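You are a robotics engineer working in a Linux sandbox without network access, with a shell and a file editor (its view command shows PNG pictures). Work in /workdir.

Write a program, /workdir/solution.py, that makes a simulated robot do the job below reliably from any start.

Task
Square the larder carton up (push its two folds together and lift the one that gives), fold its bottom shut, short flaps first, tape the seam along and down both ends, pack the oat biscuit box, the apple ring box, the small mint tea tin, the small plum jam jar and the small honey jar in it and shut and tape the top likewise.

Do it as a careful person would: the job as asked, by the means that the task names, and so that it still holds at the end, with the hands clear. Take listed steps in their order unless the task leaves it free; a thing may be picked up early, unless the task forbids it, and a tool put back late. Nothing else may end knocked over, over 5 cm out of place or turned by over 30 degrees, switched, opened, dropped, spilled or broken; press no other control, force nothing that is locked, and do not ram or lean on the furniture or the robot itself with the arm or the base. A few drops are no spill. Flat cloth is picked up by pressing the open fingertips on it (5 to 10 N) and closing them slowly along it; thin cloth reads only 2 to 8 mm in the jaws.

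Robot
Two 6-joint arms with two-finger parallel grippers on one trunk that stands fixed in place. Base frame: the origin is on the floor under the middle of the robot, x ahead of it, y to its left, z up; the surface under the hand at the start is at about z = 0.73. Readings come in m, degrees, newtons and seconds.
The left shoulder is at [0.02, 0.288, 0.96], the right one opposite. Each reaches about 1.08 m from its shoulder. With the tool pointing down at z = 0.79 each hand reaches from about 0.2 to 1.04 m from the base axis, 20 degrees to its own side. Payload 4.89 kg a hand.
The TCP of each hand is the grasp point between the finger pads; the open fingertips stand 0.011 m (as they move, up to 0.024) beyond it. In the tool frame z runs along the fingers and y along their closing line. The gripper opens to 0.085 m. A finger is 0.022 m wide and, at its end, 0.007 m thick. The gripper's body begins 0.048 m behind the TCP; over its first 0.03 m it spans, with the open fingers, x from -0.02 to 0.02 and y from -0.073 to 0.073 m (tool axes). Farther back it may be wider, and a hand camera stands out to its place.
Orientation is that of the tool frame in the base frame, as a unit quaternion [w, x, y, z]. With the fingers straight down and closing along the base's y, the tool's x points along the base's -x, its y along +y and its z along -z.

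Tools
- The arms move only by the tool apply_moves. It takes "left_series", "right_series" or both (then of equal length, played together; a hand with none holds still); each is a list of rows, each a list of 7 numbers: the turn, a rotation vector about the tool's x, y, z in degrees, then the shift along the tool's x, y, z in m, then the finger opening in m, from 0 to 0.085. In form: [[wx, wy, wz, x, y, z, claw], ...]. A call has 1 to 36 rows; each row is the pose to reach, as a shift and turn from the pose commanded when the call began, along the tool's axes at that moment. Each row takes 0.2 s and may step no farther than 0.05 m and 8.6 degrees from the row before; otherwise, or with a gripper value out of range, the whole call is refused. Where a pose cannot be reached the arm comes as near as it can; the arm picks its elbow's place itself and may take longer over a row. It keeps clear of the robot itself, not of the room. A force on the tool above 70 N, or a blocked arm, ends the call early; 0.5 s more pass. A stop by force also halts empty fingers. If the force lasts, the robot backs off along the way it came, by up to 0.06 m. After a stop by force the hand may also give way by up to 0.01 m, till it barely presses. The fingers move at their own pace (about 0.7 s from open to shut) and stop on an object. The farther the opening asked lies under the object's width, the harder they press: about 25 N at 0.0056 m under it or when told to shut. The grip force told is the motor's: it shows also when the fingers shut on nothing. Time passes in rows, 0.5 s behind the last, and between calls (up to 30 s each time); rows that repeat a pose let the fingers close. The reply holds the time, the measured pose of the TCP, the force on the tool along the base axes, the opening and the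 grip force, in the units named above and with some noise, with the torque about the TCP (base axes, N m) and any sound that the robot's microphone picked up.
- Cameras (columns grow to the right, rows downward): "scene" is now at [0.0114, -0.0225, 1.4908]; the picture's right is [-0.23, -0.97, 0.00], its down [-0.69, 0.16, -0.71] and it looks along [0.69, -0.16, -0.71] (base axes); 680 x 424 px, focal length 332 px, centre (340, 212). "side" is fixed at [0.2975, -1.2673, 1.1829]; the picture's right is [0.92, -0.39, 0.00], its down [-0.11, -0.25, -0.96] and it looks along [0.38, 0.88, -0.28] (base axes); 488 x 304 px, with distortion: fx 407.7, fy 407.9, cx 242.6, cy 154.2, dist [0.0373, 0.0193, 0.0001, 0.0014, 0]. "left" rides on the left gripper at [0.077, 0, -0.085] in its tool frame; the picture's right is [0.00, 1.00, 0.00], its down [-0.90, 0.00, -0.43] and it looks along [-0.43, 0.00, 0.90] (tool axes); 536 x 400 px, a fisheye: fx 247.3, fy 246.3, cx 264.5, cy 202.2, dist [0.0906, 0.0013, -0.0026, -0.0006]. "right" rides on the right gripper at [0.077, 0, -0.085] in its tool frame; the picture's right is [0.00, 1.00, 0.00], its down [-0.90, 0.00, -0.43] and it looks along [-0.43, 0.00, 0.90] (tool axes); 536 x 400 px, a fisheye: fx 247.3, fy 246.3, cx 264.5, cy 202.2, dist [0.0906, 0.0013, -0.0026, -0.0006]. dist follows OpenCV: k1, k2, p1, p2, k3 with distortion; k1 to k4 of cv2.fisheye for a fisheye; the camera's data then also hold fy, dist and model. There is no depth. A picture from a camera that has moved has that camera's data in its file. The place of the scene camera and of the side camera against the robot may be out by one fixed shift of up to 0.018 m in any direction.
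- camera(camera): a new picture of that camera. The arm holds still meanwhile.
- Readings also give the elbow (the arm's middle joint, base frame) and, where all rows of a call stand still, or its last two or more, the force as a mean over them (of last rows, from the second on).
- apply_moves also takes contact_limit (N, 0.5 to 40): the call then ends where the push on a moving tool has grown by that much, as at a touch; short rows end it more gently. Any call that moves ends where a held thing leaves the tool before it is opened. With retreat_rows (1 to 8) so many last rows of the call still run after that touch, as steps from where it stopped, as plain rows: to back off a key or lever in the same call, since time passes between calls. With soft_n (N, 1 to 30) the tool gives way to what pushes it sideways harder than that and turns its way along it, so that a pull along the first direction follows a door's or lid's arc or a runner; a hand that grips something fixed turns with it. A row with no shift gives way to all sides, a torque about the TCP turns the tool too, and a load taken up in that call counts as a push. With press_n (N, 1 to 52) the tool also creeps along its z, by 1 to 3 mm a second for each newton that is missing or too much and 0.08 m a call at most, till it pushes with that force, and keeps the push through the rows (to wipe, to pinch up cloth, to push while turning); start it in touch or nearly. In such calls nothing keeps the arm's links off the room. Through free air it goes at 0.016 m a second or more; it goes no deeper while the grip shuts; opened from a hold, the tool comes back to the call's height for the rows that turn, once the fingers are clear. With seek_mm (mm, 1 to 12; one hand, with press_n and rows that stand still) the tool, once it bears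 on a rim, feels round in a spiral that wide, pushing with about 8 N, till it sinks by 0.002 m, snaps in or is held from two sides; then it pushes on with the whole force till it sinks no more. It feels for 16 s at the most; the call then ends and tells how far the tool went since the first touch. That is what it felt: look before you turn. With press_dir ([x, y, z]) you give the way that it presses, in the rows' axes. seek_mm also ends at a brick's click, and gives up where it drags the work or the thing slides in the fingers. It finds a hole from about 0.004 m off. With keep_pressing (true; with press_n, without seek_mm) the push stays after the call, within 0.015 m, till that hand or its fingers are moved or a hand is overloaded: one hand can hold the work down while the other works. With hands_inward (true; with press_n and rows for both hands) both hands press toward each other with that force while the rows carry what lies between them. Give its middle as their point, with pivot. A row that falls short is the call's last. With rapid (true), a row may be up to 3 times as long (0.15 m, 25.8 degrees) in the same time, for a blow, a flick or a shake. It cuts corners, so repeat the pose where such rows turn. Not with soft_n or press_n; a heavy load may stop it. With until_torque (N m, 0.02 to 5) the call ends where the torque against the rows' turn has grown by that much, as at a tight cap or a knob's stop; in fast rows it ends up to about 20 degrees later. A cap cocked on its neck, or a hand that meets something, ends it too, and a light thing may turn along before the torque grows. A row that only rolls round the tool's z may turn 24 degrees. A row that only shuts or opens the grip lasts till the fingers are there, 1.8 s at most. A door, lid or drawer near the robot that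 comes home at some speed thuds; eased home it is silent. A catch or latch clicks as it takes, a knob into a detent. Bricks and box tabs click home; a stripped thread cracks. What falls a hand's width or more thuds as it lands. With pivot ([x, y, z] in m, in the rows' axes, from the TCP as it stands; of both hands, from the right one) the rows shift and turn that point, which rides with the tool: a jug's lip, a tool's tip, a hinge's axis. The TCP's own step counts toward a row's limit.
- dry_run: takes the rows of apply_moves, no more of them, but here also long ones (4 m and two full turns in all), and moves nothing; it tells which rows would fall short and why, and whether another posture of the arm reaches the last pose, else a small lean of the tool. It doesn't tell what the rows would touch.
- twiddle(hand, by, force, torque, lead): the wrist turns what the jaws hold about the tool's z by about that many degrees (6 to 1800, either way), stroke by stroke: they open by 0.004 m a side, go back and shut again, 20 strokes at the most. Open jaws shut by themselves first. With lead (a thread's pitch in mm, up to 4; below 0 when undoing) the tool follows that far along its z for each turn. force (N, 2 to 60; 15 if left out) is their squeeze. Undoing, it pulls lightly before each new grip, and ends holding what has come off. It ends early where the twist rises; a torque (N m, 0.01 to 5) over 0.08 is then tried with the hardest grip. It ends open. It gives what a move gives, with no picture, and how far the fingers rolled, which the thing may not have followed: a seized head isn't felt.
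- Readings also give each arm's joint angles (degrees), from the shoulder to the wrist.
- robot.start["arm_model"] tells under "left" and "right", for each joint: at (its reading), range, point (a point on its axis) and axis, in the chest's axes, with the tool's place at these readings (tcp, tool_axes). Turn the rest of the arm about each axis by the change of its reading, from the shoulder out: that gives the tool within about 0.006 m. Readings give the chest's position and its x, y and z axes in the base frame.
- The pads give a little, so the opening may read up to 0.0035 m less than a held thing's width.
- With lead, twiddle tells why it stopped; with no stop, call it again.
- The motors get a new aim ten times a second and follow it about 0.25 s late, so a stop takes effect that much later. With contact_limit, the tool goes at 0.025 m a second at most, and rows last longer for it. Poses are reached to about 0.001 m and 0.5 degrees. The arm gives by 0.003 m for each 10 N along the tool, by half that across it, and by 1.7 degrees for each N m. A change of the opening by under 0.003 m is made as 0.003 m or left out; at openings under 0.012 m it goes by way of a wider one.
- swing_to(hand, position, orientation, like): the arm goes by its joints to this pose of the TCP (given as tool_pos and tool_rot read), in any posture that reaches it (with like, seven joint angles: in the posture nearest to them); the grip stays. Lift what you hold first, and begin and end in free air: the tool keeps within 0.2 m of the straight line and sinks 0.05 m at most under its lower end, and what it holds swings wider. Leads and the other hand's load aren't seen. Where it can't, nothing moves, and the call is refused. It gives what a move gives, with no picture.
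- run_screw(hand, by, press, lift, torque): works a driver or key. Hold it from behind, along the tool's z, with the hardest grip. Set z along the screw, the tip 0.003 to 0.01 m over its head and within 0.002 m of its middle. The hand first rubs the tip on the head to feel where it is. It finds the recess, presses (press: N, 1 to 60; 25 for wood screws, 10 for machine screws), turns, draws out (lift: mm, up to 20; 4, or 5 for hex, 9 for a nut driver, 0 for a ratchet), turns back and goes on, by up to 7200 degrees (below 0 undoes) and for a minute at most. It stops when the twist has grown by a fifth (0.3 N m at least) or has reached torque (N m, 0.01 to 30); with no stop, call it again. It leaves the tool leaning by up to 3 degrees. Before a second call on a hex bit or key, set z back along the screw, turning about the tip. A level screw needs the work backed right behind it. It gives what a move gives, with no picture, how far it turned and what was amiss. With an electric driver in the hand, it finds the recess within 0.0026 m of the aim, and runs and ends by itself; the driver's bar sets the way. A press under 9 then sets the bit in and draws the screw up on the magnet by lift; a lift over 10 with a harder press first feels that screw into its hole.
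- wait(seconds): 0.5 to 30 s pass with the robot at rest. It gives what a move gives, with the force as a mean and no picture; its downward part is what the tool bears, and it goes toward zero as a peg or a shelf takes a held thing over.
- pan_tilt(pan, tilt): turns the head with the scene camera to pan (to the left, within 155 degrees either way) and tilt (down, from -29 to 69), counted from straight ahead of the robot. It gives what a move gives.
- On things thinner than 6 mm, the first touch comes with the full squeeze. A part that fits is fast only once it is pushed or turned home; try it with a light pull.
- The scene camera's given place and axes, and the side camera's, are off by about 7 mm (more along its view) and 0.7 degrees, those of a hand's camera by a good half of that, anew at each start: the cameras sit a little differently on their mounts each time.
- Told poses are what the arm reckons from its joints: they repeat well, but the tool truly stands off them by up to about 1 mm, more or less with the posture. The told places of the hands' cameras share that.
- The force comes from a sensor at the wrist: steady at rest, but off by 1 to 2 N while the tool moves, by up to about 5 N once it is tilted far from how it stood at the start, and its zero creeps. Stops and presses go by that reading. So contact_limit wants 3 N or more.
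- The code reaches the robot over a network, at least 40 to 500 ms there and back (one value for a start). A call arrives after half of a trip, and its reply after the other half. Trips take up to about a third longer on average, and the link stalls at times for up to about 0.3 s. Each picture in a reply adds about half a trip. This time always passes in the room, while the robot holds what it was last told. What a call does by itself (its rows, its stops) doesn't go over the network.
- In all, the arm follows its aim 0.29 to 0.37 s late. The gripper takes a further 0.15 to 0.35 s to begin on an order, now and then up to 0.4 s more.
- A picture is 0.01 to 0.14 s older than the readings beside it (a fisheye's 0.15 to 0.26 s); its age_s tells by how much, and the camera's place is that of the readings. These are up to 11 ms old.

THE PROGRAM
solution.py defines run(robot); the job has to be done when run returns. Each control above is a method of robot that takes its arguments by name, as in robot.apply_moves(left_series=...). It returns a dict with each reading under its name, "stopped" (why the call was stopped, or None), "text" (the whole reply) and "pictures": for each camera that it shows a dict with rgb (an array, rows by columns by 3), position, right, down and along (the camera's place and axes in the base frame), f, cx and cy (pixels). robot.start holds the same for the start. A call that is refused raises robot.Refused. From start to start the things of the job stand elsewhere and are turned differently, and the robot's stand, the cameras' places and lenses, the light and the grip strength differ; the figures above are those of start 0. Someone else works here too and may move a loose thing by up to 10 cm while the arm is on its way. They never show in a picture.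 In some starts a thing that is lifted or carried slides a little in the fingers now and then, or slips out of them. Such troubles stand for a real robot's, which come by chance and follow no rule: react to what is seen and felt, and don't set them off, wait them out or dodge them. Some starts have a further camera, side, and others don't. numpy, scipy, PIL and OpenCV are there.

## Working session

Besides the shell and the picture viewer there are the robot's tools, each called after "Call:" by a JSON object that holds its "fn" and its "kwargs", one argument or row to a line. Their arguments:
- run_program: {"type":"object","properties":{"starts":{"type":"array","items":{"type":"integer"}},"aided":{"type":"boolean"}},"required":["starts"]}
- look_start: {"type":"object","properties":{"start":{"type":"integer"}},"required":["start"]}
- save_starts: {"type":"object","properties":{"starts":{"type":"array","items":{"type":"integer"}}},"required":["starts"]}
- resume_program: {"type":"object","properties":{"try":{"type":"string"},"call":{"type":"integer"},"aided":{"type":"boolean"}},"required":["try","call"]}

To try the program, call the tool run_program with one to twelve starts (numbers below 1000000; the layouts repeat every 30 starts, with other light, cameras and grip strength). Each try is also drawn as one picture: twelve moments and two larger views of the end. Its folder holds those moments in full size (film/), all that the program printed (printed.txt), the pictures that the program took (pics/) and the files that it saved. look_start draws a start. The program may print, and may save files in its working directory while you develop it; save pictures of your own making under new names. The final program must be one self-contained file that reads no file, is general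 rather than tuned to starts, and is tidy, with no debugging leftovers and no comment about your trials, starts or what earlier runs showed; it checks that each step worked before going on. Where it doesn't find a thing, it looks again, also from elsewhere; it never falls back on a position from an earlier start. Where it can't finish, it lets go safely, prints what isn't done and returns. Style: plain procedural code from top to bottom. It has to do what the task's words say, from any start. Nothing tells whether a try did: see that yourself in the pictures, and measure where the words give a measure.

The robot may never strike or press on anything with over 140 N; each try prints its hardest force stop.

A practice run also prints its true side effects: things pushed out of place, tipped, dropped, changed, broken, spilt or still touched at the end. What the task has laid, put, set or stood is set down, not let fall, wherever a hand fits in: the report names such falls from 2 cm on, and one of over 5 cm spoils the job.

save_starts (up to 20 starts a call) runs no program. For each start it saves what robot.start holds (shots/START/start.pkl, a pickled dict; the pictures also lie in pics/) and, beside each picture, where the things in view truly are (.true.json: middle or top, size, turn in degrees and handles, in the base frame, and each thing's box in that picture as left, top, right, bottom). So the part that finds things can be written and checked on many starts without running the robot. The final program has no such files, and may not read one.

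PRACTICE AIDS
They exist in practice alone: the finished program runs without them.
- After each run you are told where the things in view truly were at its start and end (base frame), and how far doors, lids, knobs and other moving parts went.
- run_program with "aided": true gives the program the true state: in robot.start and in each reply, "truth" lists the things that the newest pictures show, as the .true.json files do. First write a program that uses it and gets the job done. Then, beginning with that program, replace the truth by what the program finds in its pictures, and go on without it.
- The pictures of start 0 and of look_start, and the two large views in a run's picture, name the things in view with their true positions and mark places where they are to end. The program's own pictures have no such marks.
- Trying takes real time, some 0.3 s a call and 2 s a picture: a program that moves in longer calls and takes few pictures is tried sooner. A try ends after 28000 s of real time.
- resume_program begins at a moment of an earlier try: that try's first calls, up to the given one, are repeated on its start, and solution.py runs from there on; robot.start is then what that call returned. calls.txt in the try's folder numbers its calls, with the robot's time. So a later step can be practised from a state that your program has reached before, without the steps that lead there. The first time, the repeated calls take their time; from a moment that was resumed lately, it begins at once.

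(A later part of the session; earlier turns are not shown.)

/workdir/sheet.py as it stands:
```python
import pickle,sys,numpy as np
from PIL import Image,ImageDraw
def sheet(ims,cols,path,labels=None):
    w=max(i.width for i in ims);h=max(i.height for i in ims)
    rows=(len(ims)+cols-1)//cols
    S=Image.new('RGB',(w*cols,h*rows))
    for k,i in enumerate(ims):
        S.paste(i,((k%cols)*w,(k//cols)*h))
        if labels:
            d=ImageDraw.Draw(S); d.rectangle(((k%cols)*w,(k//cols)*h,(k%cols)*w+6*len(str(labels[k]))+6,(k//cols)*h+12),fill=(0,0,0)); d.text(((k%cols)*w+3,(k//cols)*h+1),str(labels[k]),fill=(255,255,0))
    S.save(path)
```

Call:
{"fn": "run_program", "kwargs": {
  "starts": [1,9,12,16,26,28],
  "aided": true
}}

```text
start 1: the program ran to its end; ended at 281 s after 79 calls; force stops 0; side effects: none; picture: runs/067_start1/film.png
truly, at the start (base frame, m): larder carton middle [0.833, -0.198, 0.732], turned -103.0 degrees; oat biscuit box middle [0.837, 0.207, 0.761], turned -139.0 degrees; larder carton inside top [0.789, -0.188, 0.808], turned -103.0 degrees; apple ring box middle [0.913, 0.154, 0.765], turned -139.0 degrees; small mint tea tin middle [0.916, 0.276, 0.774], turned -139.0 degrees; small plum jam jar middle [0.846, 0.334, 0.771], turned -139.0 degrees; small honey jar middle [0.774, 0.271, 0.771], turned -139.0 degrees; larder carton back bottom flap middle [0.712, -0.324, 0.741], turned to 0.0 degrees (shut 90.0, open 0.0); larder carton right bottom flap middle [0.708, -0.359, 0.734], turned to -0.0 degrees (shut 90.0, open 0.0); larder carton front bottom flap middle [0.746, -0.178, 0.732], turned to 0.0 degrees (shut 90.0, open 0.0); larder carton left bottom flap middle [0.758, -0.145, 0.738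], turned to 0.0 degrees (shut 90.0, open 0.0); larder carton back wall middle [0.799, -0.344, 0.741], turned to 178.0 degrees (shut 90.0, open 0.0); larder carton right wall middle [0.791, -0.379, 0.734], turned to 2.0 degrees (shut 90.0, open 0.0); larder carton left wall middle [0.841, -0.164, 0.738], turned to 2.0 degrees (shut 90.0, open 0.0); larder carton back top flap middle [0.885, -0.364, 0.741], turned to 0.0 degrees (shut 90.0, open 0.0); larder carton right top flap middle [0.874, -0.398, 0.734], turned to -0.0 degrees (shut 90.0, open 0.0)
truly, at the end (base frame, m): larder carton middle [0.833, -0.198, 0.732], turned -103.0 degrees; oat biscuit box middle [0.837, 0.207, 0.761], turned -139.0 degrees; larder carton inside top [0.789, -0.188, 0.808], turned -103.0 degrees; apple ring box middle [0.913, 0.154, 0.765], turned -139.0 degrees; small mint tea tin middle [0.916, 0.276, 0.774], turned -139.0 degrees; small plum jam jar middle [0.846, 0.334, 0.771], turned -139.0 degrees; small honey jar middle [0.774, 0.271, 0.771], turned -139.0 degrees
truly, parts that move: larder carton back bottom flap turns from 90 (shut) to 0 (open) degrees: 0 at the start, 0 to 0 on the way, 0 at the end; larder carton right bottom flap turns from 90 (shut) to 0 (open) degrees: -0 at the start, -0 to -0 on the way, -0 at the end; larder carton front bottom flap turns from 90 (shut) to 0 (open) degrees: 0 at the start, 0 to 0 on the way, 0 at the end; larder carton left bottom flap turns from 90 (shut) to 0 (open) degrees: 0 at the start, 0 to 0 on the way, 0 at the end; larder carton back wall turns from 90 (shut) to 0 (open) degrees: 178 at the start, 178 to 178 on the way, 178 at the end; larder carton right wall turns from 90 (shut) to 0 (open) degrees: 2 at the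 start, 2 to 2 on the way, 2 at the end; larder carton left wall turns from 90 (shut) to 0 (open) degrees: 2 at the start, 2 to 2 on the way, 2 at the end; larder carton back top flap turns from 90 (shut) to 0 (open) degrees: 0 at the start, 0 to 0 on the way, 0 at the end
#34 carry: test drop
#57 carry: the tape gun is not to be seen
#76 carry: the tape gun is not to be seen

start 9: the program ran to its end; ended at 231 s after 67 calls; force stops 0; side effects: none; picture: runs/067_start9/film.png
truly, at the start (base frame, m): larder carton middle [0.749, -0.113, 0.732], turned -57.0 degrees; oat biscuit box middle [0.817, 0.235, 0.761], turned 94.0 degrees; larder carton inside top [0.711, -0.137, 0.808], turned -57.0 degrees; apple ring box middle [0.728, 0.207, 0.765], turned 94.0 degrees; small mint tea tin middle [0.824, 0.131, 0.774], turned 94.0 degrees; small plum jam jar middle [0.912, 0.152, 0.771], turned 94.0 degrees; small honey jar middle [0.906, 0.247, 0.771], turned 94.0 degrees; larder carton back bottom flap middle [0.755, -0.287, 0.741], turned to 0.0 degrees (shut 90.0, open 0.0); larder carton front bottom flap middle [0.674, -0.161, 0.732], turned to 0.0 degrees (shut 90.0, open 0.0); larder carton right bottom flap middle [0.777, -0.315, 0.734], turned to -0.0 degrees (shut 90.0, open 0.0); larder carton left bottom flap middle [0.658, -0.129, 0.738], turned to 0.0 degrees (shut 90.0, open 0.0); larder carton back wall middle [0.829, -0.239, 0.741], turned to 178.0 degrees (shut 90.0, open 0.0); larder carton right wall middle [0.848, -0.269, 0.734], turned to 2.0 degrees (shut 90.0, open 0.0); larder carton left wall middle [0.73, -0.083, 0.738], turned to 2.0 degrees (shut 90.0, open 0.0); larder carton back top flap middle [0.904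, -0.191, 0.741], turned to 0.0 degrees (shut 90.0, open 0.0); larder goods board middle [0.819, 0.193, 0.735], turned 94.0 degrees
truly, at the end (base frame, m): larder carton middle [0.749, -0.113, 0.732], turned -57.0 degrees; oat biscuit box middle [0.817, 0.235, 0.761], turned 94.0 degrees; larder carton inside top [0.711, -0.137, 0.808], turned -57.0 degrees; apple ring box middle [0.728, 0.207, 0.765], turned 94.0 degrees; small mint tea tin middle [0.824, 0.131, 0.774], turned 94.0 degrees; small plum jam jar middle [0.912, 0.152, 0.771], turned 94.0 degrees; small honey jar middle [0.906, 0.247, 0.771], turned 94.0 degrees; blue tape gun middle [0.616, -0.556, 0.771], turned -35.0 degrees
truly, parts that move: larder carton back bottom flap turns from 90 (shut) to 0 (open) degrees: 0 at the start, 0 to 0 on the way, 0 at the end; larder carton front bottom flap turns from 90 (shut) to 0 (open) degrees: 0 at the start, 0 to 0 on the way, 0 at the end; larder carton right bottom flap turns from 90 (shut) to 0 (open) degrees: -0 at the start, -0 to -0 on the way, -0 at the end; larder carton left bottom flap turns from 90 (shut) to 0 (open) degrees: 0 at the start, 0 to 0 on the way, 0 at the end; larder carton back wall turns from 90 (shut) to 0 (open) degrees: 178 at the start, 178 to 178 on the way, 178 at the end; larder carton right wall turns from 90 (shut) to 0 (open) degrees: 2 at the start, 2 to 2 on the way, 2 at the end; larder carton left wall turns from 90 (shut) to 0 (open) degrees: 2 at the start, 2 to 2 on the way, 2 at the end; larder carton back top flap turns from 90 (shut) to 0 (open) degrees: 0 at the start, 0 to 0 on the way, 0 at the end
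#34 carry: test drop
#51 carry: the tape gun is not to be seen
#64 carry: the tape gun is not to be seen

start 12: the program ran to its end; ended at 262 s after 77 calls; force stops 0; side effects: none; picture: runs/067_start12/film.png
truly, at the start (base frame, m): larder carton middle [0.74, -0.285, 0.732], turned -90.0 degrees; oat biscuit box middle [0.73, -0.061, 0.761], turned -105.0 degrees; larder carton inside top [0.695, -0.285, 0.808], turned -90.0 degrees; apple ring box middle [0.823, -0.062, 0.765], turned -105.0 degrees; small mint tea tin middle [0.757, 0.04, 0.774], turned -105.0 degrees; small plum jam jar middle [0.666, 0.049, 0.771], turned -105.0 degrees; small honey jar middle [0.642, -0.044, 0.771], turned -105.0 degrees; larder goods board middle [0.741, -0.02, 0.735], turned -105.0 degrees; larder carton back bottom flap middle [0.651, -0.435, 0.741], turned to 0.0 degrees (shut 90.0, open 0.0); larder carton right bottom flap middle [0.655, -0.47, 0.734], turned to -0.0 degrees (shut 90.0, open 0.0); larder carton back wall middle [0.74, -0.435, 0.741], turned to 178.0 degrees (shut 90.0, open 0.0); larder carton front bottom flap middle [0.651, -0.285, 0.732], turned to 0.0 degrees (shut 90.0, open 0.0); larder carton left bottom flap middle [0.655, -0.25, 0.738], turned to 0.0 degrees (shut 90.0, open 0.0); larder carton back top flap middle [0.829, -0.435, 0.741], turned to 0.0 degrees (shut 90.0, open 0.0); larder carton left wall middle [0.74, -0.25, 0.738], turned to 2.0 degrees (shut 90.0, open 0.0); larder carton front top flap middle [0.829, -0.285, 0.732], turned to 0.0 degrees (shut 90.0, open 0.0)
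truly, at the end (base frame, m): larder carton middle [0.733, -0.285, 0.732], turned -88.0 degrees; oat biscuit box middle [0.73, -0.061, 0.761], turned -105.0 degrees; larder carton inside top [0.688, -0.287, 0.809], turned -88.0 degrees; apple ring box middle [0.823, -0.062, 0.765], turned -105.0 degrees; small mint tea tin middle [0.757, 0.04, 0.774], turned -105.0 degrees; small plum jam jar middle [0.666, 0.049, 0.771], turned -105.0 degrees; small honey jar middle [0.642, -0.044, 0.771], turned -105.0 degrees
truly, parts that move: larder carton back bottom flap turns from 90 (shut) to 0 (open) degrees: 0 at the start, -0.2 to 0 on the way, -0.2 at the end; larder carton right bottom flap turns from 90 (shut) to 0 (open) degrees: -0 at the start, -0 to 0.4 on the way, 0.3 at the end; larder carton back wall turns from 90 (shut) to 0 (open) degrees: 178 at the start, 178 to 178 on the way, 178 at the end; larder carton front bottom flap turns from 90 (shut) to 0 (open) degrees: 0 at the start, 0 to 0.3 on the way, 0.3 at the end; larder carton left bottom flap turns from 90 (shut) to 0 (open) degrees: 0 at the start, 0 to 0 on the way, 0 at the end; larder carton back top flap turns from 90 (shut) to 0 (open) degrees: 0 at the start, 0 to 0.5 on the way, 0.5 at the end; larder carton left wall turns from 90 (shut) to 0 (open) degrees: 2 at the start, 2 to 2 on the way, 2 at the end; larder carton front top flap turns from 90 (shut) to 0 (open) degrees: 0 at the start, 0 to 0.2 on the way, 0.2 at the end
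#34 carry: test drop
#62 carry: it slipped out of the fingers
#72 carry: the gun's handle is not in the jaws

start 16: the program ran to its end; ended at 209 s after 66 calls; force stops 0; side effects: none; picture: runs/067_start16/film.png
truly, at the start (base frame, m): larder carton middle [0.79, -0.135, 0.732], turned -90.0 degrees; oat biscuit box middle [0.812, 0.143, 0.761], turned -16.0 degrees; larder carton inside top [0.745, -0.135, 0.808], turned -90.0 degrees; apple ring box middle [0.817, 0.236, 0.765], turned -16.0 degrees; small mint tea tin middle [0.713, 0.172, 0.774], turned -16.0 degrees; small plum jam jar middle [0.701, 0.082, 0.771], turned -16.0 degrees; small honey jar middle [0.793, 0.055, 0.771], turned -16.0 degrees; larder goods board middle [0.772, 0.155, 0.735], turned -16.0 degrees; larder carton back bottom flap middle [0.701, -0.285, 0.741], turned to 0.0 degrees (shut 90.0, open 0.0); larder carton right bottom flap middle [0.705, -0.32, 0.734], turned to -0.0 degrees (shut 90.0, open 0.0); larder carton left bottom flap middle [0.705, -0.1, 0.738], turned to 0.0 degrees (shut 90.0, open 0.0); larder carton front bottom flap middle [0.701, -0.135, 0.732], turned to 0.0 degrees (shut 90.0, open 0.0); larder carton left wall middle [0.79, -0.1, 0.738], turned to 2.0 degrees (shut 90.0, open 0.0)
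truly, at the end (base frame, m): oat biscuit box middle [0.812, 0.143, 0.761], turned -16.0 degrees; larder carton inside top [0.758, -0.129, 0.808], turned -96.0 degrees; apple ring box middle [0.817, 0.236, 0.765], turned -16.0 degrees; small mint tea tin middle [0.713, 0.172, 0.774], turned -16.0 degrees; small plum jam jar middle [0.701, 0.082, 0.771], turned -16.0 degrees; small honey jar middle [0.793, 0.055, 0.771], turned -16.0 degrees
truly, parts that move: larder carton back bottom flap turns from 90 (shut) to 0 (open) degrees: 0 at the start, -0.1 to 0 on the way, -0.1 at the end; larder carton right bottom flap turns from 90 (shut) to 0 (open) degrees: -0 at the start, -0 to 0.3 on the way, 0.3 at the end; larder carton left bottom flap turns from 90 (shut) to 0 (open) degrees: 0 at the start, 0 to 0 on the way, 0 at the end; larder carton front bottom flap turns from 90 (shut) to 0 (open) degrees: 0 at the start, 0 to 0 on the way, 0 at the end; larder carton left wall turns from 90 (shut) to 0 (open) degrees: 2 at the start, 2 to 2 on the way, 2 at the end; larder carton back wall turns from 90 (shut) to 0 (open) degrees: 178 at the start, 178 to 178 on the way, 178 at the end; larder carton front top flap turns from 90 (shut) to 0 (open) degrees: 0 at the start, 0 to 0 on the way, 0 at the end; larder carton left top flap turns from 90 (shut) to 0 (open) degrees: 0 at the start, 0 to 0 on the way, 0 at the end
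#34 carry: test drop
#50 carry: the tape gun is not to be seen
#63 carry: the tape gun is not to be seen

start 26: the program ran to its end; ended at 298 s after 82 calls; force stops 0; side effects: none; picture: runs/067_start26/film.png
truly, at the start (base frame, m): larder carton middle [0.858, -0.316, 0.732], turned -89.0 degrees; oat biscuit box middle [0.916, 0.046, 0.761], turned -178.0 degrees; larder carton inside top [0.813, -0.317, 0.808], turned -89.0 degrees; apple ring box middle [0.941, -0.043, 0.765], turned -178.0 degrees; small mint tea tin middle [1.019, 0.05, 0.774], turned -178.0 degrees; small plum jam jar middle [1.002, 0.139, 0.771], turned -178.0 degrees; small honey jar middle [0.906, 0.135, 0.771], turned -178.0 degrees; larder carton back bottom flap middle [0.77, -0.467, 0.741], turned to 0.0 degrees (shut 90.0, open 0.0); larder carton right bottom flap middle [0.775, -0.502, 0.734], turned to -0.0 degrees (shut 90.0, open 0.0); larder carton front bottom flap middle [0.769, -0.317, 0.732], turned to 0.0 degrees (shut 90.0, open 0.0); larder carton back wall middle [0.859, -0.466, 0.741], turned to 178.0 degrees (shut 90.0, open 0.0); larder carton right wall middle [0.86, -0.501, 0.734], turned to 2.0 degrees (shut 90.0, open 0.0); larder carton left bottom flap middle [0.772, -0.282, 0.738], turned to 0.0 degrees (shut 90.0, open 0.0); larder carton left wall middle [0.857, -0.281, 0.738], turned to 2.0 degrees (shut 90.0, open 0.0); larder carton back top flap middle [0.948, -0.465, 0.741], turned to 0.0 degrees (shut 90.0, open 0.0); larder carton right top flap middle [0.945, -0.5, 0.734], turned to -0.0 degrees (shut 90.0, open 0.0)
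truly, at the end (base frame, m): larder carton middle [0.858, -0.313, 0.736], turned -90.0 degrees; oat biscuit box middle [0.916, 0.046, 0.761], turned -178.0 degrees; larder carton inside top [0.813, -0.316, 0.812], turned -90.0 degrees; apple ring box middle [0.941, -0.043, 0.765], turned -178.0 degrees; small mint tea tin middle [1.019, 0.05, 0.774], turned -178.0 degrees; small plum jam jar middle [1.002, 0.139, 0.771], turned -178.0 degrees; small honey jar middle [0.906, 0.135, 0.771], turned -178.0 degrees
truly, parts that move: larder carton back bottom flap turns from 90 (shut) to 0 (open) degrees: 0 at the start, 0 to 0.4 on the way, 0.4 at the end; larder carton right bottom flap turns from 90 (shut) to 0 (open) degrees: -0 at the start, -0 to 0.1 on the way, 0 at the end; larder carton front bottom flap turns from 90 (shut) to 0 (open) degrees: 0 at the start, 0 to 0.1 on the way, 0.1 at the end; larder carton back wall turns from 90 (shut) to 0 (open) degrees: 178 at the start, 178 to 178 on the way, 178 at the end; larder carton right wall turns from 90 (shut) to 0 (open) degrees: 2 at the start, 2 to 2 on the way, 2 at the end; larder carton left bottom flap turns from 90 (shut) to 0 (open) degrees: 0 at the start, 0 to 0.1 on the way, 0.1 at the end; larder carton left wall turns from 90 (shut) to 0 (open) degrees: 2 at the start, 2 to 2 on the way, 2 at the end; larder carton back top flap turns from 90 (shut) to 0 (open) degrees: 0 at the start, 0 to 0.1 on the way, 0.1 at the end
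#36 carry: test drop
#66 carry: it slipped out of the fingers
#77 carry: the fingers met something on the way to the gun's handle

start 28: the program ran to its end; ended at 175 s after 57 calls; force stops 0; side effects: none; picture: runs/067_start28/film.png
truly, at the start (base frame, m): larder carton middle [0.706, -0.169, 0.732], turned -30.0 degrees; oat biscuit box middle [0.575, 0.062, 0.761], turned -53.0 degrees; larder carton inside top [0.684, -0.207, 0.808], turned -30.0 degrees; apple ring box middle [0.634, 0.133, 0.765], turned -53.0 degrees; small mint tea tin middle [0.513, 0.145, 0.774], turned -53.0 degrees; small plum jam jar middle [0.449, 0.08, 0.771], turned -53.0 degrees; small honey jar middle [0.507, 0.003, 0.771], turned -53.0 degrees; larder carton left bottom flap middle [0.633, -0.225, 0.738], turned to 0.0 degrees (shut 90.0, open 0.0); larder carton front bottom flap middle [0.662, -0.246, 0.732], turned to 0.0 degrees (shut 90.0, open 0.0); larder carton back bottom flap middle [0.792, -0.32, 0.741], turned to 0.0 degrees (shut 90.0, open 0.0); larder carton left wall middle [0.675, -0.151, 0.738], turned to 2.0 degrees (shut 90.0, open 0.0); larder goods board middle [0.55, 0.095, 0.735], turned -53.0 degrees; larder carton back wall middle [0.836, -0.243, 0.741], turned to 178.0 degrees (shut 90.0, open 0.0); larder carton right bottom flap middle [0.824, -0.334, 0.734], turned to -0.0 degrees (shut 90.0, open 0.0); larder carton left top flap middle [0.717, -0.077, 0.738], turned to 0.0 degrees (shut 90.0, open 0.0); larder carton front top flap middle [0.75, -0.092, 0.732], turned to 0.0 degrees (shut 90.0, open 0.0)
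truly, at the end (base frame, m): larder carton middle [0.706, -0.169, 0.732], turned -30.0 degrees; oat biscuit box middle [0.575, 0.062, 0.761], turned -53.0 degrees; larder carton inside top [0.684, -0.207, 0.808], turned -30.0 degrees; apple ring box middle [0.634, 0.133, 0.765], turned -53.0 degrees; small mint tea tin middle [0.513, 0.145, 0.774], turned -53.0 degrees; small plum jam jar middle [0.449, 0.08, 0.771], turned -53.0 degrees; small honey jar middle [0.507, 0.003, 0.771], turned -53.0 degrees
truly, parts that move: larder carton left bottom flap turns from 90 (shut) to 0 (open) degrees: 0 at the start, 0 to 0 on the way, 0 at the end; larder carton front bottom flap turns from 90 (shut) to 0 (open) degrees: 0 at the start, 0 to 0 on the way, 0 at the end; larder carton back bottom flap turns from 90 (shut) to 0 (open) degrees: 0 at the start, 0 to 0 on the way, 0 at the end; larder carton left wall turns from 90 (shut) to 0 (open) degrees: 2 at the start, 2 to 2 on the way, 2 at the end; larder carton back wall turns from 90 (shut) to 0 (open) degrees: 178 at the start, 178 to 178 on the way, 178 at the end; larder carton right bottom flap turns from 90 (shut) to 0 (open) degrees: -0 at the start, -0 to -0 on the way, -0 at the end; larder carton left top flap turns from 90 (shut) to 0 (open) degrees: 0 at the start, 0 to 0 on the way, 0 at the end; larder carton front top flap turns from 90 (shut) to 0 (open) degrees: 0 at the start, 0 to 0 on the way, 0 at the end
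#34 carry: test drop
#45 carry: the right hand cannot reach
#52 carry: the right hand cannot reach
```

```bash
cd /workdir; for k in 1 9 12 16 26 28; do echo "== $k"; grep -vE '^(truly)' runs/067_start$k/printed.txt | cut -c1-170 | head -40; ls runs/067_start$k | tr '\n' ' '; done 2>&1 | head -150
```

```text
== 1
#34 carry: test drop
#57 carry: the tape gun is not to be seen
#76 carry: the tape gun is not to be seen
calls.txt film film.png log.txt o_015_gun.png o_022_in_hand.png o_023_in_hand.png o_030_gun.png o_035_fail_scene.png o_036_fail_left.png o_037_fail_right.png o_043_gun.png o_047_gun.png o_051_gun.png o_055_gun.png o_058_fail_scene.png o_059_fail_left.png o_060_fail_right.png o_062_gun.png o_066_gun.png o_070_gun.png o_074_gun.png o_077_fail_scene.png o_078_fail_left.png o_079_fail_right.png pics printed.txt solution.py == 9
#34 carry: test drop
#51 carry: the tape gun is not to be seen
#64 carry: the tape gun is not to be seen
calls.txt film film.png log.txt o_015_gun.png o_022_in_hand.png o_023_in_hand.png o_030_gun.png o_035_fail_scene.png o_036_fail_left.png o_037_fail_right.png o_043_gun.png o_052_fail_scene.png o_053_fail_left.png o_054_fail_right.png o_056_gun.png o_065_fail_scene.png o_066_fail_left.png o_067_fail_right.png pics printed.txt solution.py == 12
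#34 carry: test drop
#62 carry: it slipped out of the fingers
#72 carry: the gun's handle is not in the jaws
calls.txt film film.png log.txt o_015_gun.png o_022_in_hand.png o_023_in_hand.png o_030_gun.png o_035_fail_scene.png o_036_fail_left.png o_037_fail_right.png o_042_gun.png o_045_gun.png o_053_gun.png o_060_in_hand.png o_061_in_hand.png o_063_fail_scene.png o_064_fail_left.png o_065_fail_right.png o_069_gun.png o_073_fail_scene.png o_074_fail_left.png o_075_fail_right.png pics printed.txt solution.py == 16
#34 carry: test drop
#50 carry: the tape gun is not to be seen
#63 carry: the tape gun is not to be seen
calls.txt film film.png log.txt o_015_gun.png o_022_in_hand.png o_023_in_hand.png o_030_gun.png o_035_fail_scene.png o_036_fail_left.png o_037_fail_right.png o_042_gun.png o_051_fail_scene.png o_052_fail_left.png o_053_fail_right.png o_055_gun.png o_064_fail_scene.png o_065_fail_left.png o_066_fail_right.png pics printed.txt solution.py == 26
#36 carry: test drop
#66 carry: it slipped out of the fingers
#77 carry: the fingers met something on the way to the gun's handle
calls.txt film film.png log.txt o_015_gun.png o_023_in_hand.png o_024_in_hand.png o_032_gun.png o_037_fail_scene.png o_038_fail_left.png o_039_fail_right.png o_045_gun.png o_048_gun.png o_056_gun.png o_064_in_hand.png o_065_in_hand.png o_067_fail_scene.png o_068_fail_left.png o_069_fail_right.png o_072_gun.png o_075_gun.png o_078_fail_scene.png o_079_fail_left.png o_080_fail_right.png pics printed.txt solution.py == 28
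#34 carry: test drop
#45 carry: the right hand cannot reach
#52 carry: the right hand cannot reach
calls.txt film film.png log.txt o_015_gun.png o_022_in_hand.png o_023_in_hand.png o_030_gun.png o_035_fail_scene.png o_036_fail_left.png o_037_fail_right.png o_042_gun.png o_045_gun.png o_046_fail_scene.png o_047_fail_left.png o_048_fail_right.png o_052_gun.png o_053_fail_scene.png o_054_fail_left.png o_055_fail_right.png pics printed.txt solution.py 
```

```bash
cd /workdir; for k in 1 9 12 16 26 28; do echo "== $k"; grep -E 'drop at|DROPPED|lies|in hand|gun ' runs/067_start$k/log.txt | cut -c1-150 | head -16; done; python - <<'E'
import sys; sys.path.insert(0,'/workdir')
from sheet import sheet
from PIL import Image
import glob, numpy as np
ims=[];lab=[]
for k in (1,9,12,16,26,28):
    f=sorted(glob.glob(f'/workdir/runs/067_start{k}/o_*fail_scene.png'))[0]
    ims.append(np.array(Image.open(f).convert('RGB'))); lab.append(str(k))
sheet(ims,2,'/tmp/v.png',lab)
E
```

```text
== 1
== drop at None
     truth blue tape gun [0.904, -0.55, 0.759] -4.0
  #18 62s gun grip: 0.0232 [-0.8 0.1 2.1] 
     moved lue tape gun by [-0.042 -0.033 0.343] to [0.862, -0.583, 1.102] -140.0 89
  #22 78s in hand: 40.0 [-52.5 -17.0 0.609] 0.878 
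in hand True
  #23 78s in hand: 40.0 [-52.5 -17.0 0.7105] 0.8794 
  #26 96s gun down: [-2.4 0.8 -3.2] [0 0 0] 
== drop at 19
     moved lue tape gun by [0.042 0.032 -0.343] to [0.904, -0.551, 0.759] -2.0 0
     truth blue tape gun [0.904, -0.551, 0.759] -2.0
  #33 116s gun grip: 0.0227 [-2.9 1.7 1.0] 
  DROPPED [ 0.867 -0.571  0.906]
     moved lue tape gun by [-0.026 -0.005 0.094] to [0.878, -0.556, 0.853] -2.0 65
   lies []
     moved lue tape gun by [-0.135 -0.002 -0.082] to [0.743, -0.558, 0.771] -9.0 90
== 9
== drop at None
     truth blue tape gun [0.756, -0.555, 0.759] 0.0
  #18 68s gun grip: 0.0219 [-1.7 -1.4 1.3] 
     moved lue tape gun by [0.023 -0.044 0.347] to [0.779, -0.599, 1.106] -134.0 88
  #22 85s in hand: 40.1 [-52.1 -17.9 1.5] 0.9464 
in hand True
  #23 85s in hand: 40.4 [-52.7 -17.6 2.7] 0.9479 
  #26 104s gun down: [-1.0 0.3 -5.1] [0 0 0] 
== drop at 15
     moved lue tape gun by [-0.022 0.043 -0.347] to [0.757, -0.556, 0.759] 0.0 0
     truth blue tape gun [0.757, -0.556, 0.759] 0.0
  #33 125s gun grip: 0.0219 [-0.6 -0.6 -1.1] 
  DROPPED [ 0.754 -0.584  0.882]
     moved lue tape gun by [0.033 -0.017 0.079] to [0.79, -0.573, 0.838] -1.0 57
     moved lue tape gun by [-0.174 0.017 -0.067] to [0.616, -0.556, 0.771] -35.0 90
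   lies [([0.616, -0.556, 0.771], -35.0, 90)]
== 12
== drop at None
     truth blue tape gun [0.775, -0.685, 0.759] 0.0
  #18 66s gun grip: 0.0224 [1.4 -1.7 0.5] 
     moved lue tape gun by [0.017 -0.057 0.345] to [0.792, -0.742, 1.104] -136.0 89
  #22 82s in hand: 40.2 [-52.7 -16.8 0.6304] 0.9028 
in hand True
  #23 82s in hand: 40.2 [-52.6 -16.7 0.5891] 0.9031 
  #26 100s gun down: [1.1 -2.1 -3.7] [0 0 0] 
== drop at 15
     moved lue tape gun by [-0.016 0.057 -0.345] to [0.776, -0.685, 0.759] 0.0 0
     truth blue tape gun [0.776, -0.685, 0.759] 0.0
  #33 120s gun grip: 0.0224 [0.7 -1.3 0.2] 
  DROPPED [ 0.772 -0.721  0.882]
     moved lue tape gun by [0.016 -0.102 0] to [0.792, -0.787, 0.759] 26.0 0
   lies []
     truth blue tape gun [0.792, -0.787, 0.759] 26.0
== 16
== drop at None
     truth blue tape gun [0.825, -0.535, 0.759] 0.0
  #18 63s gun grip: 0.0224 [-0.1 -1.0 2.1] 
     moved lue tape gun by [0.023 -0.043 0.347] to [0.848, -0.578, 1.106] -129.0 89
  #22 78s in hand: 40.6 [-50.6 -18.9 -0.9172] 0.9249 
in hand True
  #23 78s in hand: 40.5 [-50.7 -18.9 -0.8323] 0.9259 
  #26 95s gun down: [0.3 0.5 -3.9] [0 0 0] 
== drop at 18
     moved lue tape gun by [-0.02 0.042 -0.347] to [0.828, -0.536, 0.759] 1.0 0
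     truth blue tape gun [0.828, -0.536, 0.759] 1.0
  #33 114s gun grip: 0.0224 [0.6 -0.7 1.5] 
  DROPPED [ 0.843 -0.567  0.9  ]
     moved lue tape gun by [0.045 -0.019 0.086] to [0.873, -0.555, 0.845] 0.0 62
   lies []
     moved lue tape gun by [-0.197 0.142 -0.074] to [0.676, -0.413, 0.771] -30.0 90
== 26
== drop at None
     truth blue tape gun [0.942, -0.709, 0.759] -14.0
  #18 68s gun grip: 0.0224 [-0.7 0.8 1.5] 
     moved lue tape gun by [-0.116 0.006 0.347] to [0.826, -0.703, 1.106] -135.0 89
  #23 91s in hand: 40.5 [-50.8 -19.1 -1.6] 0.8894 
in hand True
  #24 91s in hand: 39.7 [-51.1 -19.1 0.0776] 0.8938 
  #28 117s gun down: [0.9 0.5 -4.6] [0 0 0] 
== drop at 17
     moved lue tape gun by [0.118 -0.008 -0.346] to [0.944, -0.711, 0.759] -13.0 0
     truth blue tape gun [0.944, -0.711, 0.759] -13.0
  #35 138s gun grip: 0.0224 [1.5 -0.2 0.5] 
  DROPPED [ 0.845 -0.7    0.895]
     moved lue tape gun by [-0.111 -0.024 0] to [0.833, -0.735, 0.759] 14.0 0
   lies []
     truth blue tape gun [0.833, -0.735, 0.759] 14.0
== 28
== drop at None
     truth blue tape gun [1.044, -0.459, 0.759] 60.0
  #18 62s gun grip: 0.022 [-1.2 0.2 0.6] 
     moved lue tape gun by [-0.14 -0.055 0.345] to [0.904, -0.514, 1.104] -125.0 90
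  #22 77s in hand: 40.6 [-53.8 -16.3 3.0] 0.8309 
in hand True
  #23 77s in hand: 40.5 [-54.0 -16.3 3.1] 0.8293 
  #26 94s gun down: [0 0.2 -2.8] [0 0 -4.0] 
== drop at 17
     moved lue tape gun by [0.139 0.055 -0.345] to [1.043, -0.459, 0.759] 57.0 0
     truth blue tape gun [1.043, -0.459, 0.759] 57.0
  #33 113s gun grip: 0.022 [-1.0 -0.4 0] 
  DROPPED [ 0.935 -0.504  0.895]
     moved lue tape gun by [-0.076 -0.131 0] to [0.967, -0.59, 0.759] 60.0 0
   lies []
     truth blue tape gun [0.967, -0.59, 0.759] 60.0Traceback (most recent call last):
  File "<stdin>", line 9, in <module>
  File "/workdir/sheet.py", line 4, in sheet
    w=max(i.width for i in ims);h=max(i.height for i in ims)
  File "/workdir/sheet.py", line 4, in <genexpr>
    w=max(i.width for i in ims);h=max(i.height for i in ims)
          ^^^^^^^
AttributeError: 'numpy.ndarray' object has no attribute 'width'
```

View /tmp/v.png

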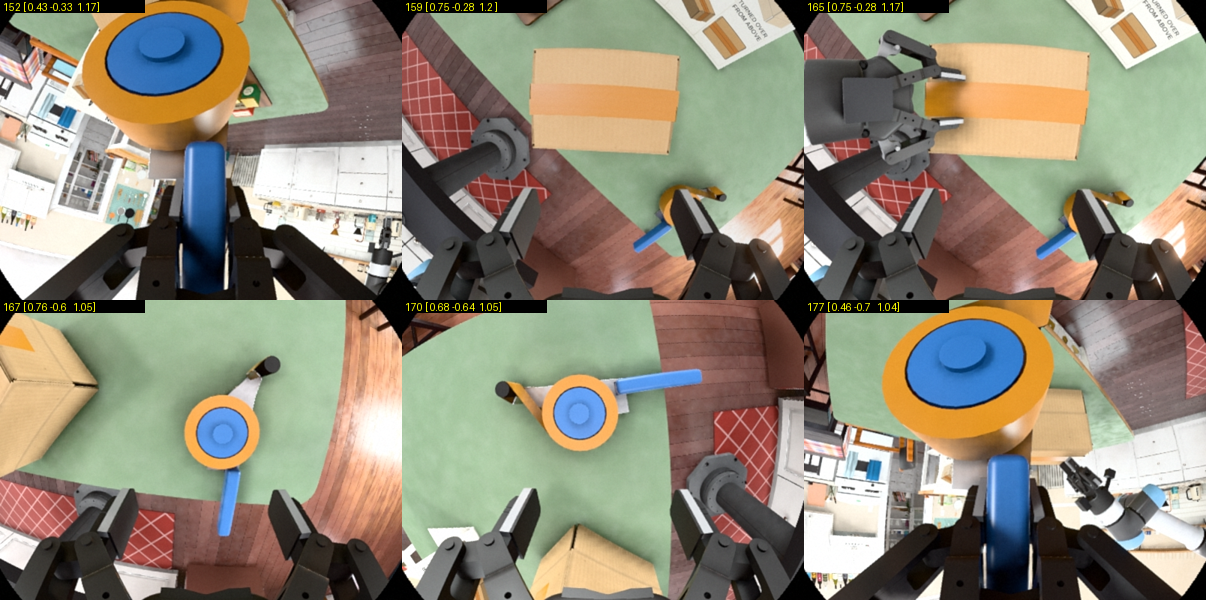

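```bash
cd /workdir; for k in 12 26 28; do echo "== $k"; sed -n '/DROPPED/,$p' runs/067_start$k/log.txt | cut -c1-170 | head -32; done; python - <<'E'
import sys; sys.path.insert(0,'/workdir')
from sheet import sheet
from PIL import Image
import glob, numpy as np
ims=[];lab=[]
for k,fs in ((12,('o_035_fail_scene','o_045_gun','o_053_gun','o_060_in_hand','o_063_fail_scene','o_069_gun')),):
  for f in fs:
    ims.append(Image.open(f'/workdir/runs/067_start{k}/{f}.png').convert('RGB').resize((536,400))); lab.append(f)
sheet(ims,3,'/tmp/v.png',lab)
E
```

```text
== 12
  DROPPED [ 0.772 -0.721  0.882]
FAILED at #34 carry: Failed('test drop') @carry:24 take_gun:1015 move:214 play:19
     moved lue tape gun by [0.016 -0.102 0] to [0.792, -0.787, 0.759] 26.0 0
     truth bbf=0 btf=0 bw=178 rbf=-0 rtf=-0 rw=2 [0.74, -0.285, 0.732] -90.0 0
   lies []
  #42 144s gun: [0.7896 -0.787 25.6] 0.8772 
     truth blue tape gun [0.792, -0.787, 0.759] 26.0
  #45 157s gun: [0.7928 -0.7838 25.0] 0.938 
     truth blue tape gun [0.792, -0.787, 0.759] 26.0
  #48 174s gun grip: 0.022 [-0.4 0.2 2.1] 
     moved lue tape gun by [-0.018 0.103 0] to [0.774, -0.684, 0.759] -1.0 0
  #53 188s gun: [0.775 -0.6839 -1.2] 0.9287 
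     truth blue tape gun [0.774, -0.684, 0.759] -1.0
  #56 200s gun grip: 0.0224 [0.6 -2.6 2.1] 
     moved lue tape gun by [0.016 -0.057 0.345] to [0.79, -0.741, 1.104] -135.0 88
  #60 217s in hand: 40.0 [-53.0 -16.8 0.5778] 0.9028 
in hand True
  #61 217s in hand: 39.9 [-53.1 -16.8 0.7214] 0.9037 
  #62 STOP stopped in row 9 (right hand): the held thing left the tool; the commanded pose is now the measured one
FAILED at #62 carry: Failed('it slipped out of the fingers') @carry:30 return_gun:1040 move:214 play:21 play:207
     moved arder carton by [-0.007 0 0] to [0.733, -0.285, 0.732] -88.0 0
     moved lue tape gun by [0.008 0.088 -0.345] to [0.798, -0.653, 0.759] -123.0 0
     truth bbf=-0 btf=0 bw=178 rbf=0 rtf=-0 rw=2 [0.733, -0.285, 0.732] -88.0 0
  #69 238s gun: [0.7546 -0.6696 -45.5] 0.7189 
     truth blue tape gun [0.798, -0.653, 0.759] -123.0
  #72 253s gun grip: 0 [-0.2 0.2 1.2] 
FAILED at #72 carry: Failed("the gun's handle is not in the jaws") @carry:24 take_gun:1009 slide_gun:997 grip_gun:978
     truth bbf=-0 btf=0 bw=178 fbf=0 ftf=0 rbf=0 rtf=-0 rw=2 [0.733, -0.285, 0.732] -88.0 0
GAVE UP
== 26
  DROPPED [ 0.845 -0.7    0.895]
FAILED at #36 carry: Failed('test drop') @carry:24 take_gun:1015 move:214 play:19
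     moved lue tape gun by [-0.111 -0.024 0] to [0.833, -0.735, 0.759] 14.0 0
     truth bbf=0 btf=0 bw=178 fbf=0 ftf=0 rbf=-0 rtf=-0 rw=2 [0.858, -0.316, 0.732] -89.0 0
   lies []
  #45 164s gun: [0.8312 -0.7346 14.9] 0.9477 
     truth blue tape gun [0.833, -0.735, 0.759] 14.0
  #48 178s gun: [0.8343 -0.7329 14.9] 0.9459 
     truth blue tape gun [0.833, -0.735, 0.759] 14.0
  #51 196s gun grip: 0.0221 [-0.1 0.7 0.8] 
     moved lue tape gun by [0.109 0.027 0] to [0.942, -0.708, 0.759] -12.0 0
  #56 210s gun: [0.9424 -0.708 -11.3] 0.9457 
     truth blue tape gun [0.942, -0.708, 0.759] -12.0
  #59 223s gun grip: 0.0224 [-0.7 0.9 -0.5] 
     moved lue tape gun by [-0.098 -0.004 0.346] to [0.844, -0.712, 1.105] -135.0 88
  #64 246s in hand: 40.1 [-51.6 -19.2 -1.0] 0.8798 
in hand True
  #65 246s in hand: 40.1 [-51.5 -19.1 -1.0] 0.8792 
  #66 STOP stopped in row 5 (right hand): the held thing left the tool; the commanded pose is now the measured one
FAILED at #66 carry: Failed('it slipped out of the fingers') @carry:30 return_gun:1040 move:214 play:21 play:207
     moved lue tape gun by [0.051 0.094 -0.342] to [0.895, -0.618, 0.763] 167.0 9
     truth bbf=0 btf=0 bw=178 rbf=0 rtf=0 rw=2 [0.858, -0.313, 0.736] -90.0 2
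  #72 264s gun: [0.8222 -0.6033 -41.2] 0.6968  heard: thud
     truth blue tape gun [0.895, -0.618, 0.763] 167.0
  #75 278s gun: [0.8349 -0.5922 -64.7] 0.6836 
     truth blue tape gun [0.895, -0.618, 0.763] 167.0
FAILED at #77 carry: Failed("the fingers met something on the way to the gun's handle") @carry:24 take_gun:1009 slide_gun:997 grip_gun:974
     truth bbf=0 btf=0 bw=178 fbf=0 lbf=0 rbf=0 rtf=0 rw=2 [0.858, -0.313, 0.736] -90.0 2
GAVE UP
== 28
  DROPPED [ 0.935 -0.504  0.895]
FAILED at #34 carry: Failed('test drop') @carry:24 take_gun:1015 move:214 play:19
     moved lue tape gun by [-0.076 -0.131 0] to [0.967, -0.59, 0.759] 60.0 0
     truth bbf=0 btf=0 bw=178 fbf=0 lbf=0 rbf=-0 rw=2 [0.706, -0.169, 0.732] -30.0 0
   lies []
  #42 133s gun: [0.951 -0.5822 33.7] 0.715 
     truth blue tape gun [0.967, -0.59, 0.759] 60.0
  #45 149s gun: [0.966 -0.587 61.8] 0.8565 
     truth blue tape gun [0.967, -0.59, 0.759] 60.0
FAILED at #45 carry: Failed('the right hand cannot reach') @carry:24 take_gun:1009 slide_gun:996 first_in_reach:151
     truth bbf=0 btf=0 bw=178 fbf=0 rbf=-0 rw=2 [0.706, -0.169, 0.732] -30.0 0
  #52 165s gun: [0.9659 -0.5904 60.5] 0.9346 
     truth blue tape gun [0.967, -0.59, 0.759] 60.0
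FAILED at #52 carry: Failed('the right hand cannot reach') @carry:24 take_gun:1009 slide_gun:996 first_in_reach:151
     truth bbf=0 bw=178 rbf=-0 rw=2 [0.706, -0.169, 0.732] -30.0 0
GAVE UP
```

View /tmp/v.png

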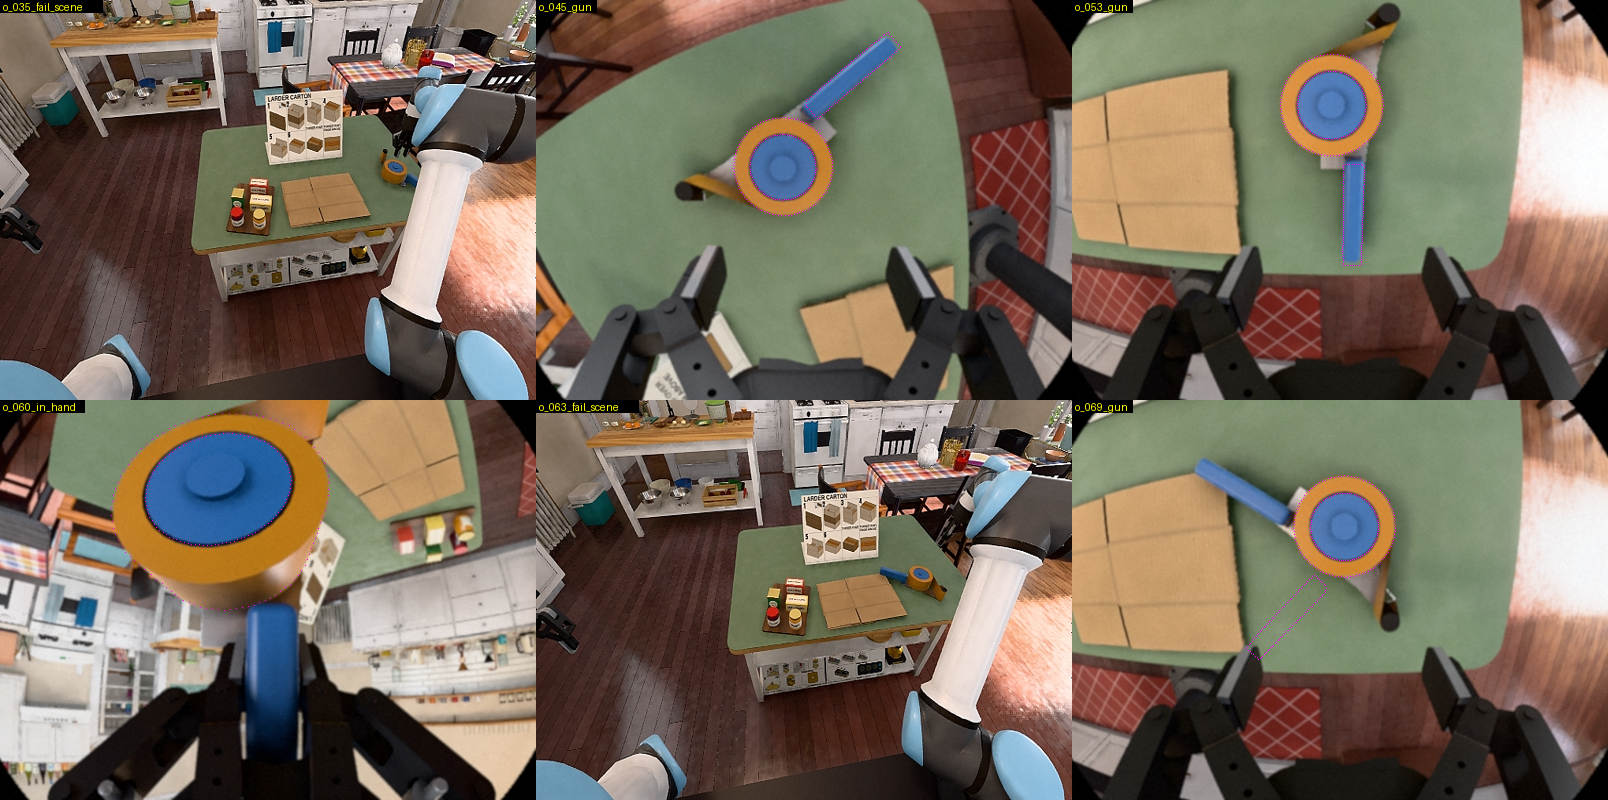

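```bash
cd /workdir; grep -E '^ *#?(24|62)\b' runs/067_start12/calls.txt | cut -c1-900; echo; grep -E '^ *#?(25|66)\b' runs/067_start26/calls.txt | cut -c1-900; echo; grep -l 'left the tool' runs/0[56]*/log.txt | while read f; do echo $f; grep -A1 'left the tool' $f | grep FAILED | cut -c1-200; done; sed -n 150,235p main.py
```

```text
24 87.4 s apply_moves
62 222.1 s apply_moves

25 97.2 s apply_moves
66 250.4 s apply_moves

runs/053_start1/log.txt
runs/053_start2/log.txt
runs/053_start3/log.txt
runs/053_start4/log.txt
runs/053_start5/log.txt
FAILED at #300 pack the honey jar: Failed('stopped in row 6 (right hand): the held thing left the tool; the commanded pose is now the measured one') @pack:1158 pick:1090 nudge:213 move:209 play:202
runs/053_start6/log.txt
runs/053_start8/log.txt
runs/053_start9/log.txt
runs/054_start10/log.txt
runs/054_start11/log.txt
runs/054_start12/log.txt
runs/054_start13/log.txt
runs/054_start14/log.txt
runs/054_start15/log.txt
runs/054_start16/log.txt
runs/055_start17/log.txt
FAILED at #253 pack the plum jam jar: Failed('it slipped out of the fingers') @pack:1273 pick:1190 nudge:220 move:216 play:209
runs/055_start18/log.txt
runs/055_start21/log.txt
runs/055_start22/log.txt
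runs/055_start24/log.txt
runs/055_start25/log.txt
runs/055_start26/log.txt
runs/055_start27/log.txt
runs/057_start1/log.txt
runs/057_start11/log.txt
runs/057_start19/log.txt
FAILED at #121 tape the bottom: Failed('it slipped out of the fingers') @tape:1126 take_gun:909 move:216 play:209
runs/057_start2/log.txt
runs/057_start20/log.txt
runs/057_start21/log.txt
runs/057_start23/log.txt
runs/057_start28/log.txt
runs/057_start29/log.txt
runs/057_start3/log.txt
FAILED at #260 pack the mint tea tin: Failed('it slipped out of the fingers') @pack:1294 make_way:1278 move_to_bare_table:1268 set_down:1220 travel:250 move:216 play:209
runs/057_start7/log.txt
runs/057_start9/log.txt
FAILED at #223 pack the apple ring box: Failed('it slipped out of the fingers') @pack:1293 put_in_carton:1241 travel:250 move:216 play:209
runs/061_start18/log.txt
runs/061_start19/log.txt
FAILED at #241 plum jam jar: Failed('it slipped out of the fingers') @lay:29 set_down:1225 travel:250 move:216 play:209
runs/061_start2/log.txt
runs/062_start0/log.txt
runs/062_start11/log.txt
runs/062_start13/log.txt
FAILED at #102 tape the bottom: Failed('it slipped out of the fingers') @tape:1172 take_gun:955 move:213 play:206
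FAILED at #274 pack the plum jam jar: Failed('it slipped out of the fingers') @pack:1370 pack_first:1360 put_in_carton:1304 travel:247 move:213 play:206
runs/062_start14/log.txt
runs/062_start16/log.txt
runs/062_start19/log.txt
runs/062_start23/log.txt
runs/062_start26/log.txt
FAILED at #232 pack the mint tea tin: Failed('it slipped out of the fingers') @pack:1370 pack_first:1363 make_way:1343 <genexpr>:1343 move_to_bare_table:1332 set_down:1284 travel:247 move:213 play:206
runs/062_start3/log.txt
FAILED at #230 pack the apple ring box: Failed('it slipped out of the fingers') @pack:1370 pack_first:1363 make_way:1343 <genexpr>:1343 move_to_bare_table:1332 set_down:1284 travel:247 move:213 play:2
FAILED at #299 pack the plum jam jar: Failed('it slipped out of the fingers') @pack:1370 pack_first:1363 make_way:1343 <genexpr>:1343 move_to_bare_table:1331 pick:1274 nudge:217 move:213 play:206
runs/062_start7/log.txt
runs/063_start12/log.txt
runs/063_start13/log.txt
FAILED at #265 pack the plum jam jar: Failed('it slipped out of the fingers') @pack:1398 pack_first:1388 pick:1296 nudge:218 move:214 play:23 play:207
runs/063_start21/log.txt
runs/063_start25/log.txt
runs/063_start26/log.txt
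runs/063_start6/log.txt
runs/063_start7/log.txt
runs/067_start1/log.txt
runs/067_start12/log.txt
FAILED at #62 carry: Failed('it slipped out of the fingers') @carry:30 return_gun:1040 move:214 play:21 play:207
runs/067_start26/log.txt
FAILED at #66 carry: Failed('it slipped out of the fingers') @carry:30 return_gun:1040 move:214 play:21 play:207
runs/067_start9/log.txt
            return choice
    raise Failed(f'the {hand} hand cannot reach')


# ---------------------------------------------------------------- motion

def read_aim(hand):
    reply = STATE['reply']
    w, x, y, z = reply[hand + '_tool_rot']
    return A(reply[hand + '_tool_pos'], float), Rotation.from_quat([x, y, z, w]).as_matrix(), STATE[hand][2]


def force(hand):
    return A(STATE['reply'][hand + '_contact_force'], float)


def rows_along(way, step, turn):
    rows = [{hand: STATE[hand] for hand in way[0]}]
    for goal in way:
        start = rows[-1]
        turns = {hand: turn_between(start[hand][1], goal[hand][1]) for hand in goal}
        count = max(max(np.linalg.norm(goal[hand][0] - start[hand][0]) / step, np.linalg.norm(turns[hand]) / turn, 1) for hand in goal)
        for share in np.linspace(0, 1, int(np.ceil(count - 1e-6)) + 1)[1:]:
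            rows.append({hand: (start[hand][0] + share * (goal[hand][0] - start[hand][0]),
                                start[hand][1] @ Rotation.from_rotvec(share * turns[hand], degrees=True).as_matrix(),
                                goal[hand][2]) for hand in goal})
    return rows[1:]


def play(way, step=0.04, turn=8.0, hold=0, touch=None):
    """Take one or both hands through a list of {hand: aim}. Tells whether a touch ended it."""
    rows = rows_along(way, step, turn)
    rows += rows[-1:] * hold
    while rows:
        part, rows = rows[:36], rows[36:]
        call = {'contact_limit': touch} if touch else {}
        for hand in part[0]:
            position, axes, _ = STATE[hand]
            call[hand + '_series'] = [[*turn_between(axes, row[hand][1]).tolist(), *(axes.T @ (row[hand][0] - position)).tolist(),
                                       float(row[hand][2])] for row in part]
        STATE['reply'] = STATE['robot'].apply_moves(**call)
        STATE.update(part[-1])
        STATE['heard'] += STATE['reply']['text'].partition('heard')[2].partition('\n')[0]
        stop = STATE['reply']['stopped']
        for hand in part[0]:
            position, axes, _ = read_aim(hand)
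            slack = 0.003 if f'{hand} hand out of reach' in STATE['reply']['text'] else 0.04
            if np.linalg.norm(position - STATE[hand][0]) > slack or np.linalg.norm(turn_between(axes, STATE[hand][1])) > 10:
                stop = stop or f'the {hand} hand cannot reach'
        if stop:
            STATE.update({hand: read_aim(hand) for hand in (BASE if STATE['reply']['stopped'] else part[0])})
            if 'as much as was asked' in stop:
                return True
            if 'left the tool' not in stop:
                raise Failed(stop)
            if any(hand in stop for hand in STATE['put down']):
                STATE['put down'] = {}
                raise Failed('it slipped out of the fingers')
            done = np.argmin([sum(np.linalg.norm(row[hand][0] - STATE[hand][0]) for hand in row) for row in part])
            rows = rows_along(part[done:] + rows, step, turn)
    return False


def move(hand, *aims, **options):
    return play([{hand: aim} for aim in aims], **options)


def nudge(hand, shift, **options):
    return move(hand, shifted(STATE[hand], shift), **options)


def set_jaws(hand, opening):
    move(hand, (*STATE[hand][:2], opening), hold=3)
    return STATE['reply'][hand + '_width']


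def raised(hand, aim, height):
    """The aim brought up to a height; drawn toward the shoulder, and rolled off the wrist's stop, as far as the reach needs."""
    joints = joints_for(hand, *aim[:2])
    roll = 0 if joints is None else joints[5]
    lift = UP * max(0, height - aim[0][2])
    home = level(BASE[hand] - aim[0])
    for turn, pull in product((0, 20, -20), np.arange(0, 0.3, 0.01)):
        high = aim[0] + lift + pull * home, aim[1] @ rot(UP, turn), aim[2]
        if reaches(hand, high) and abs(joints_for(hand, *high[:2])[5] - roll) < 180:
            return high
```

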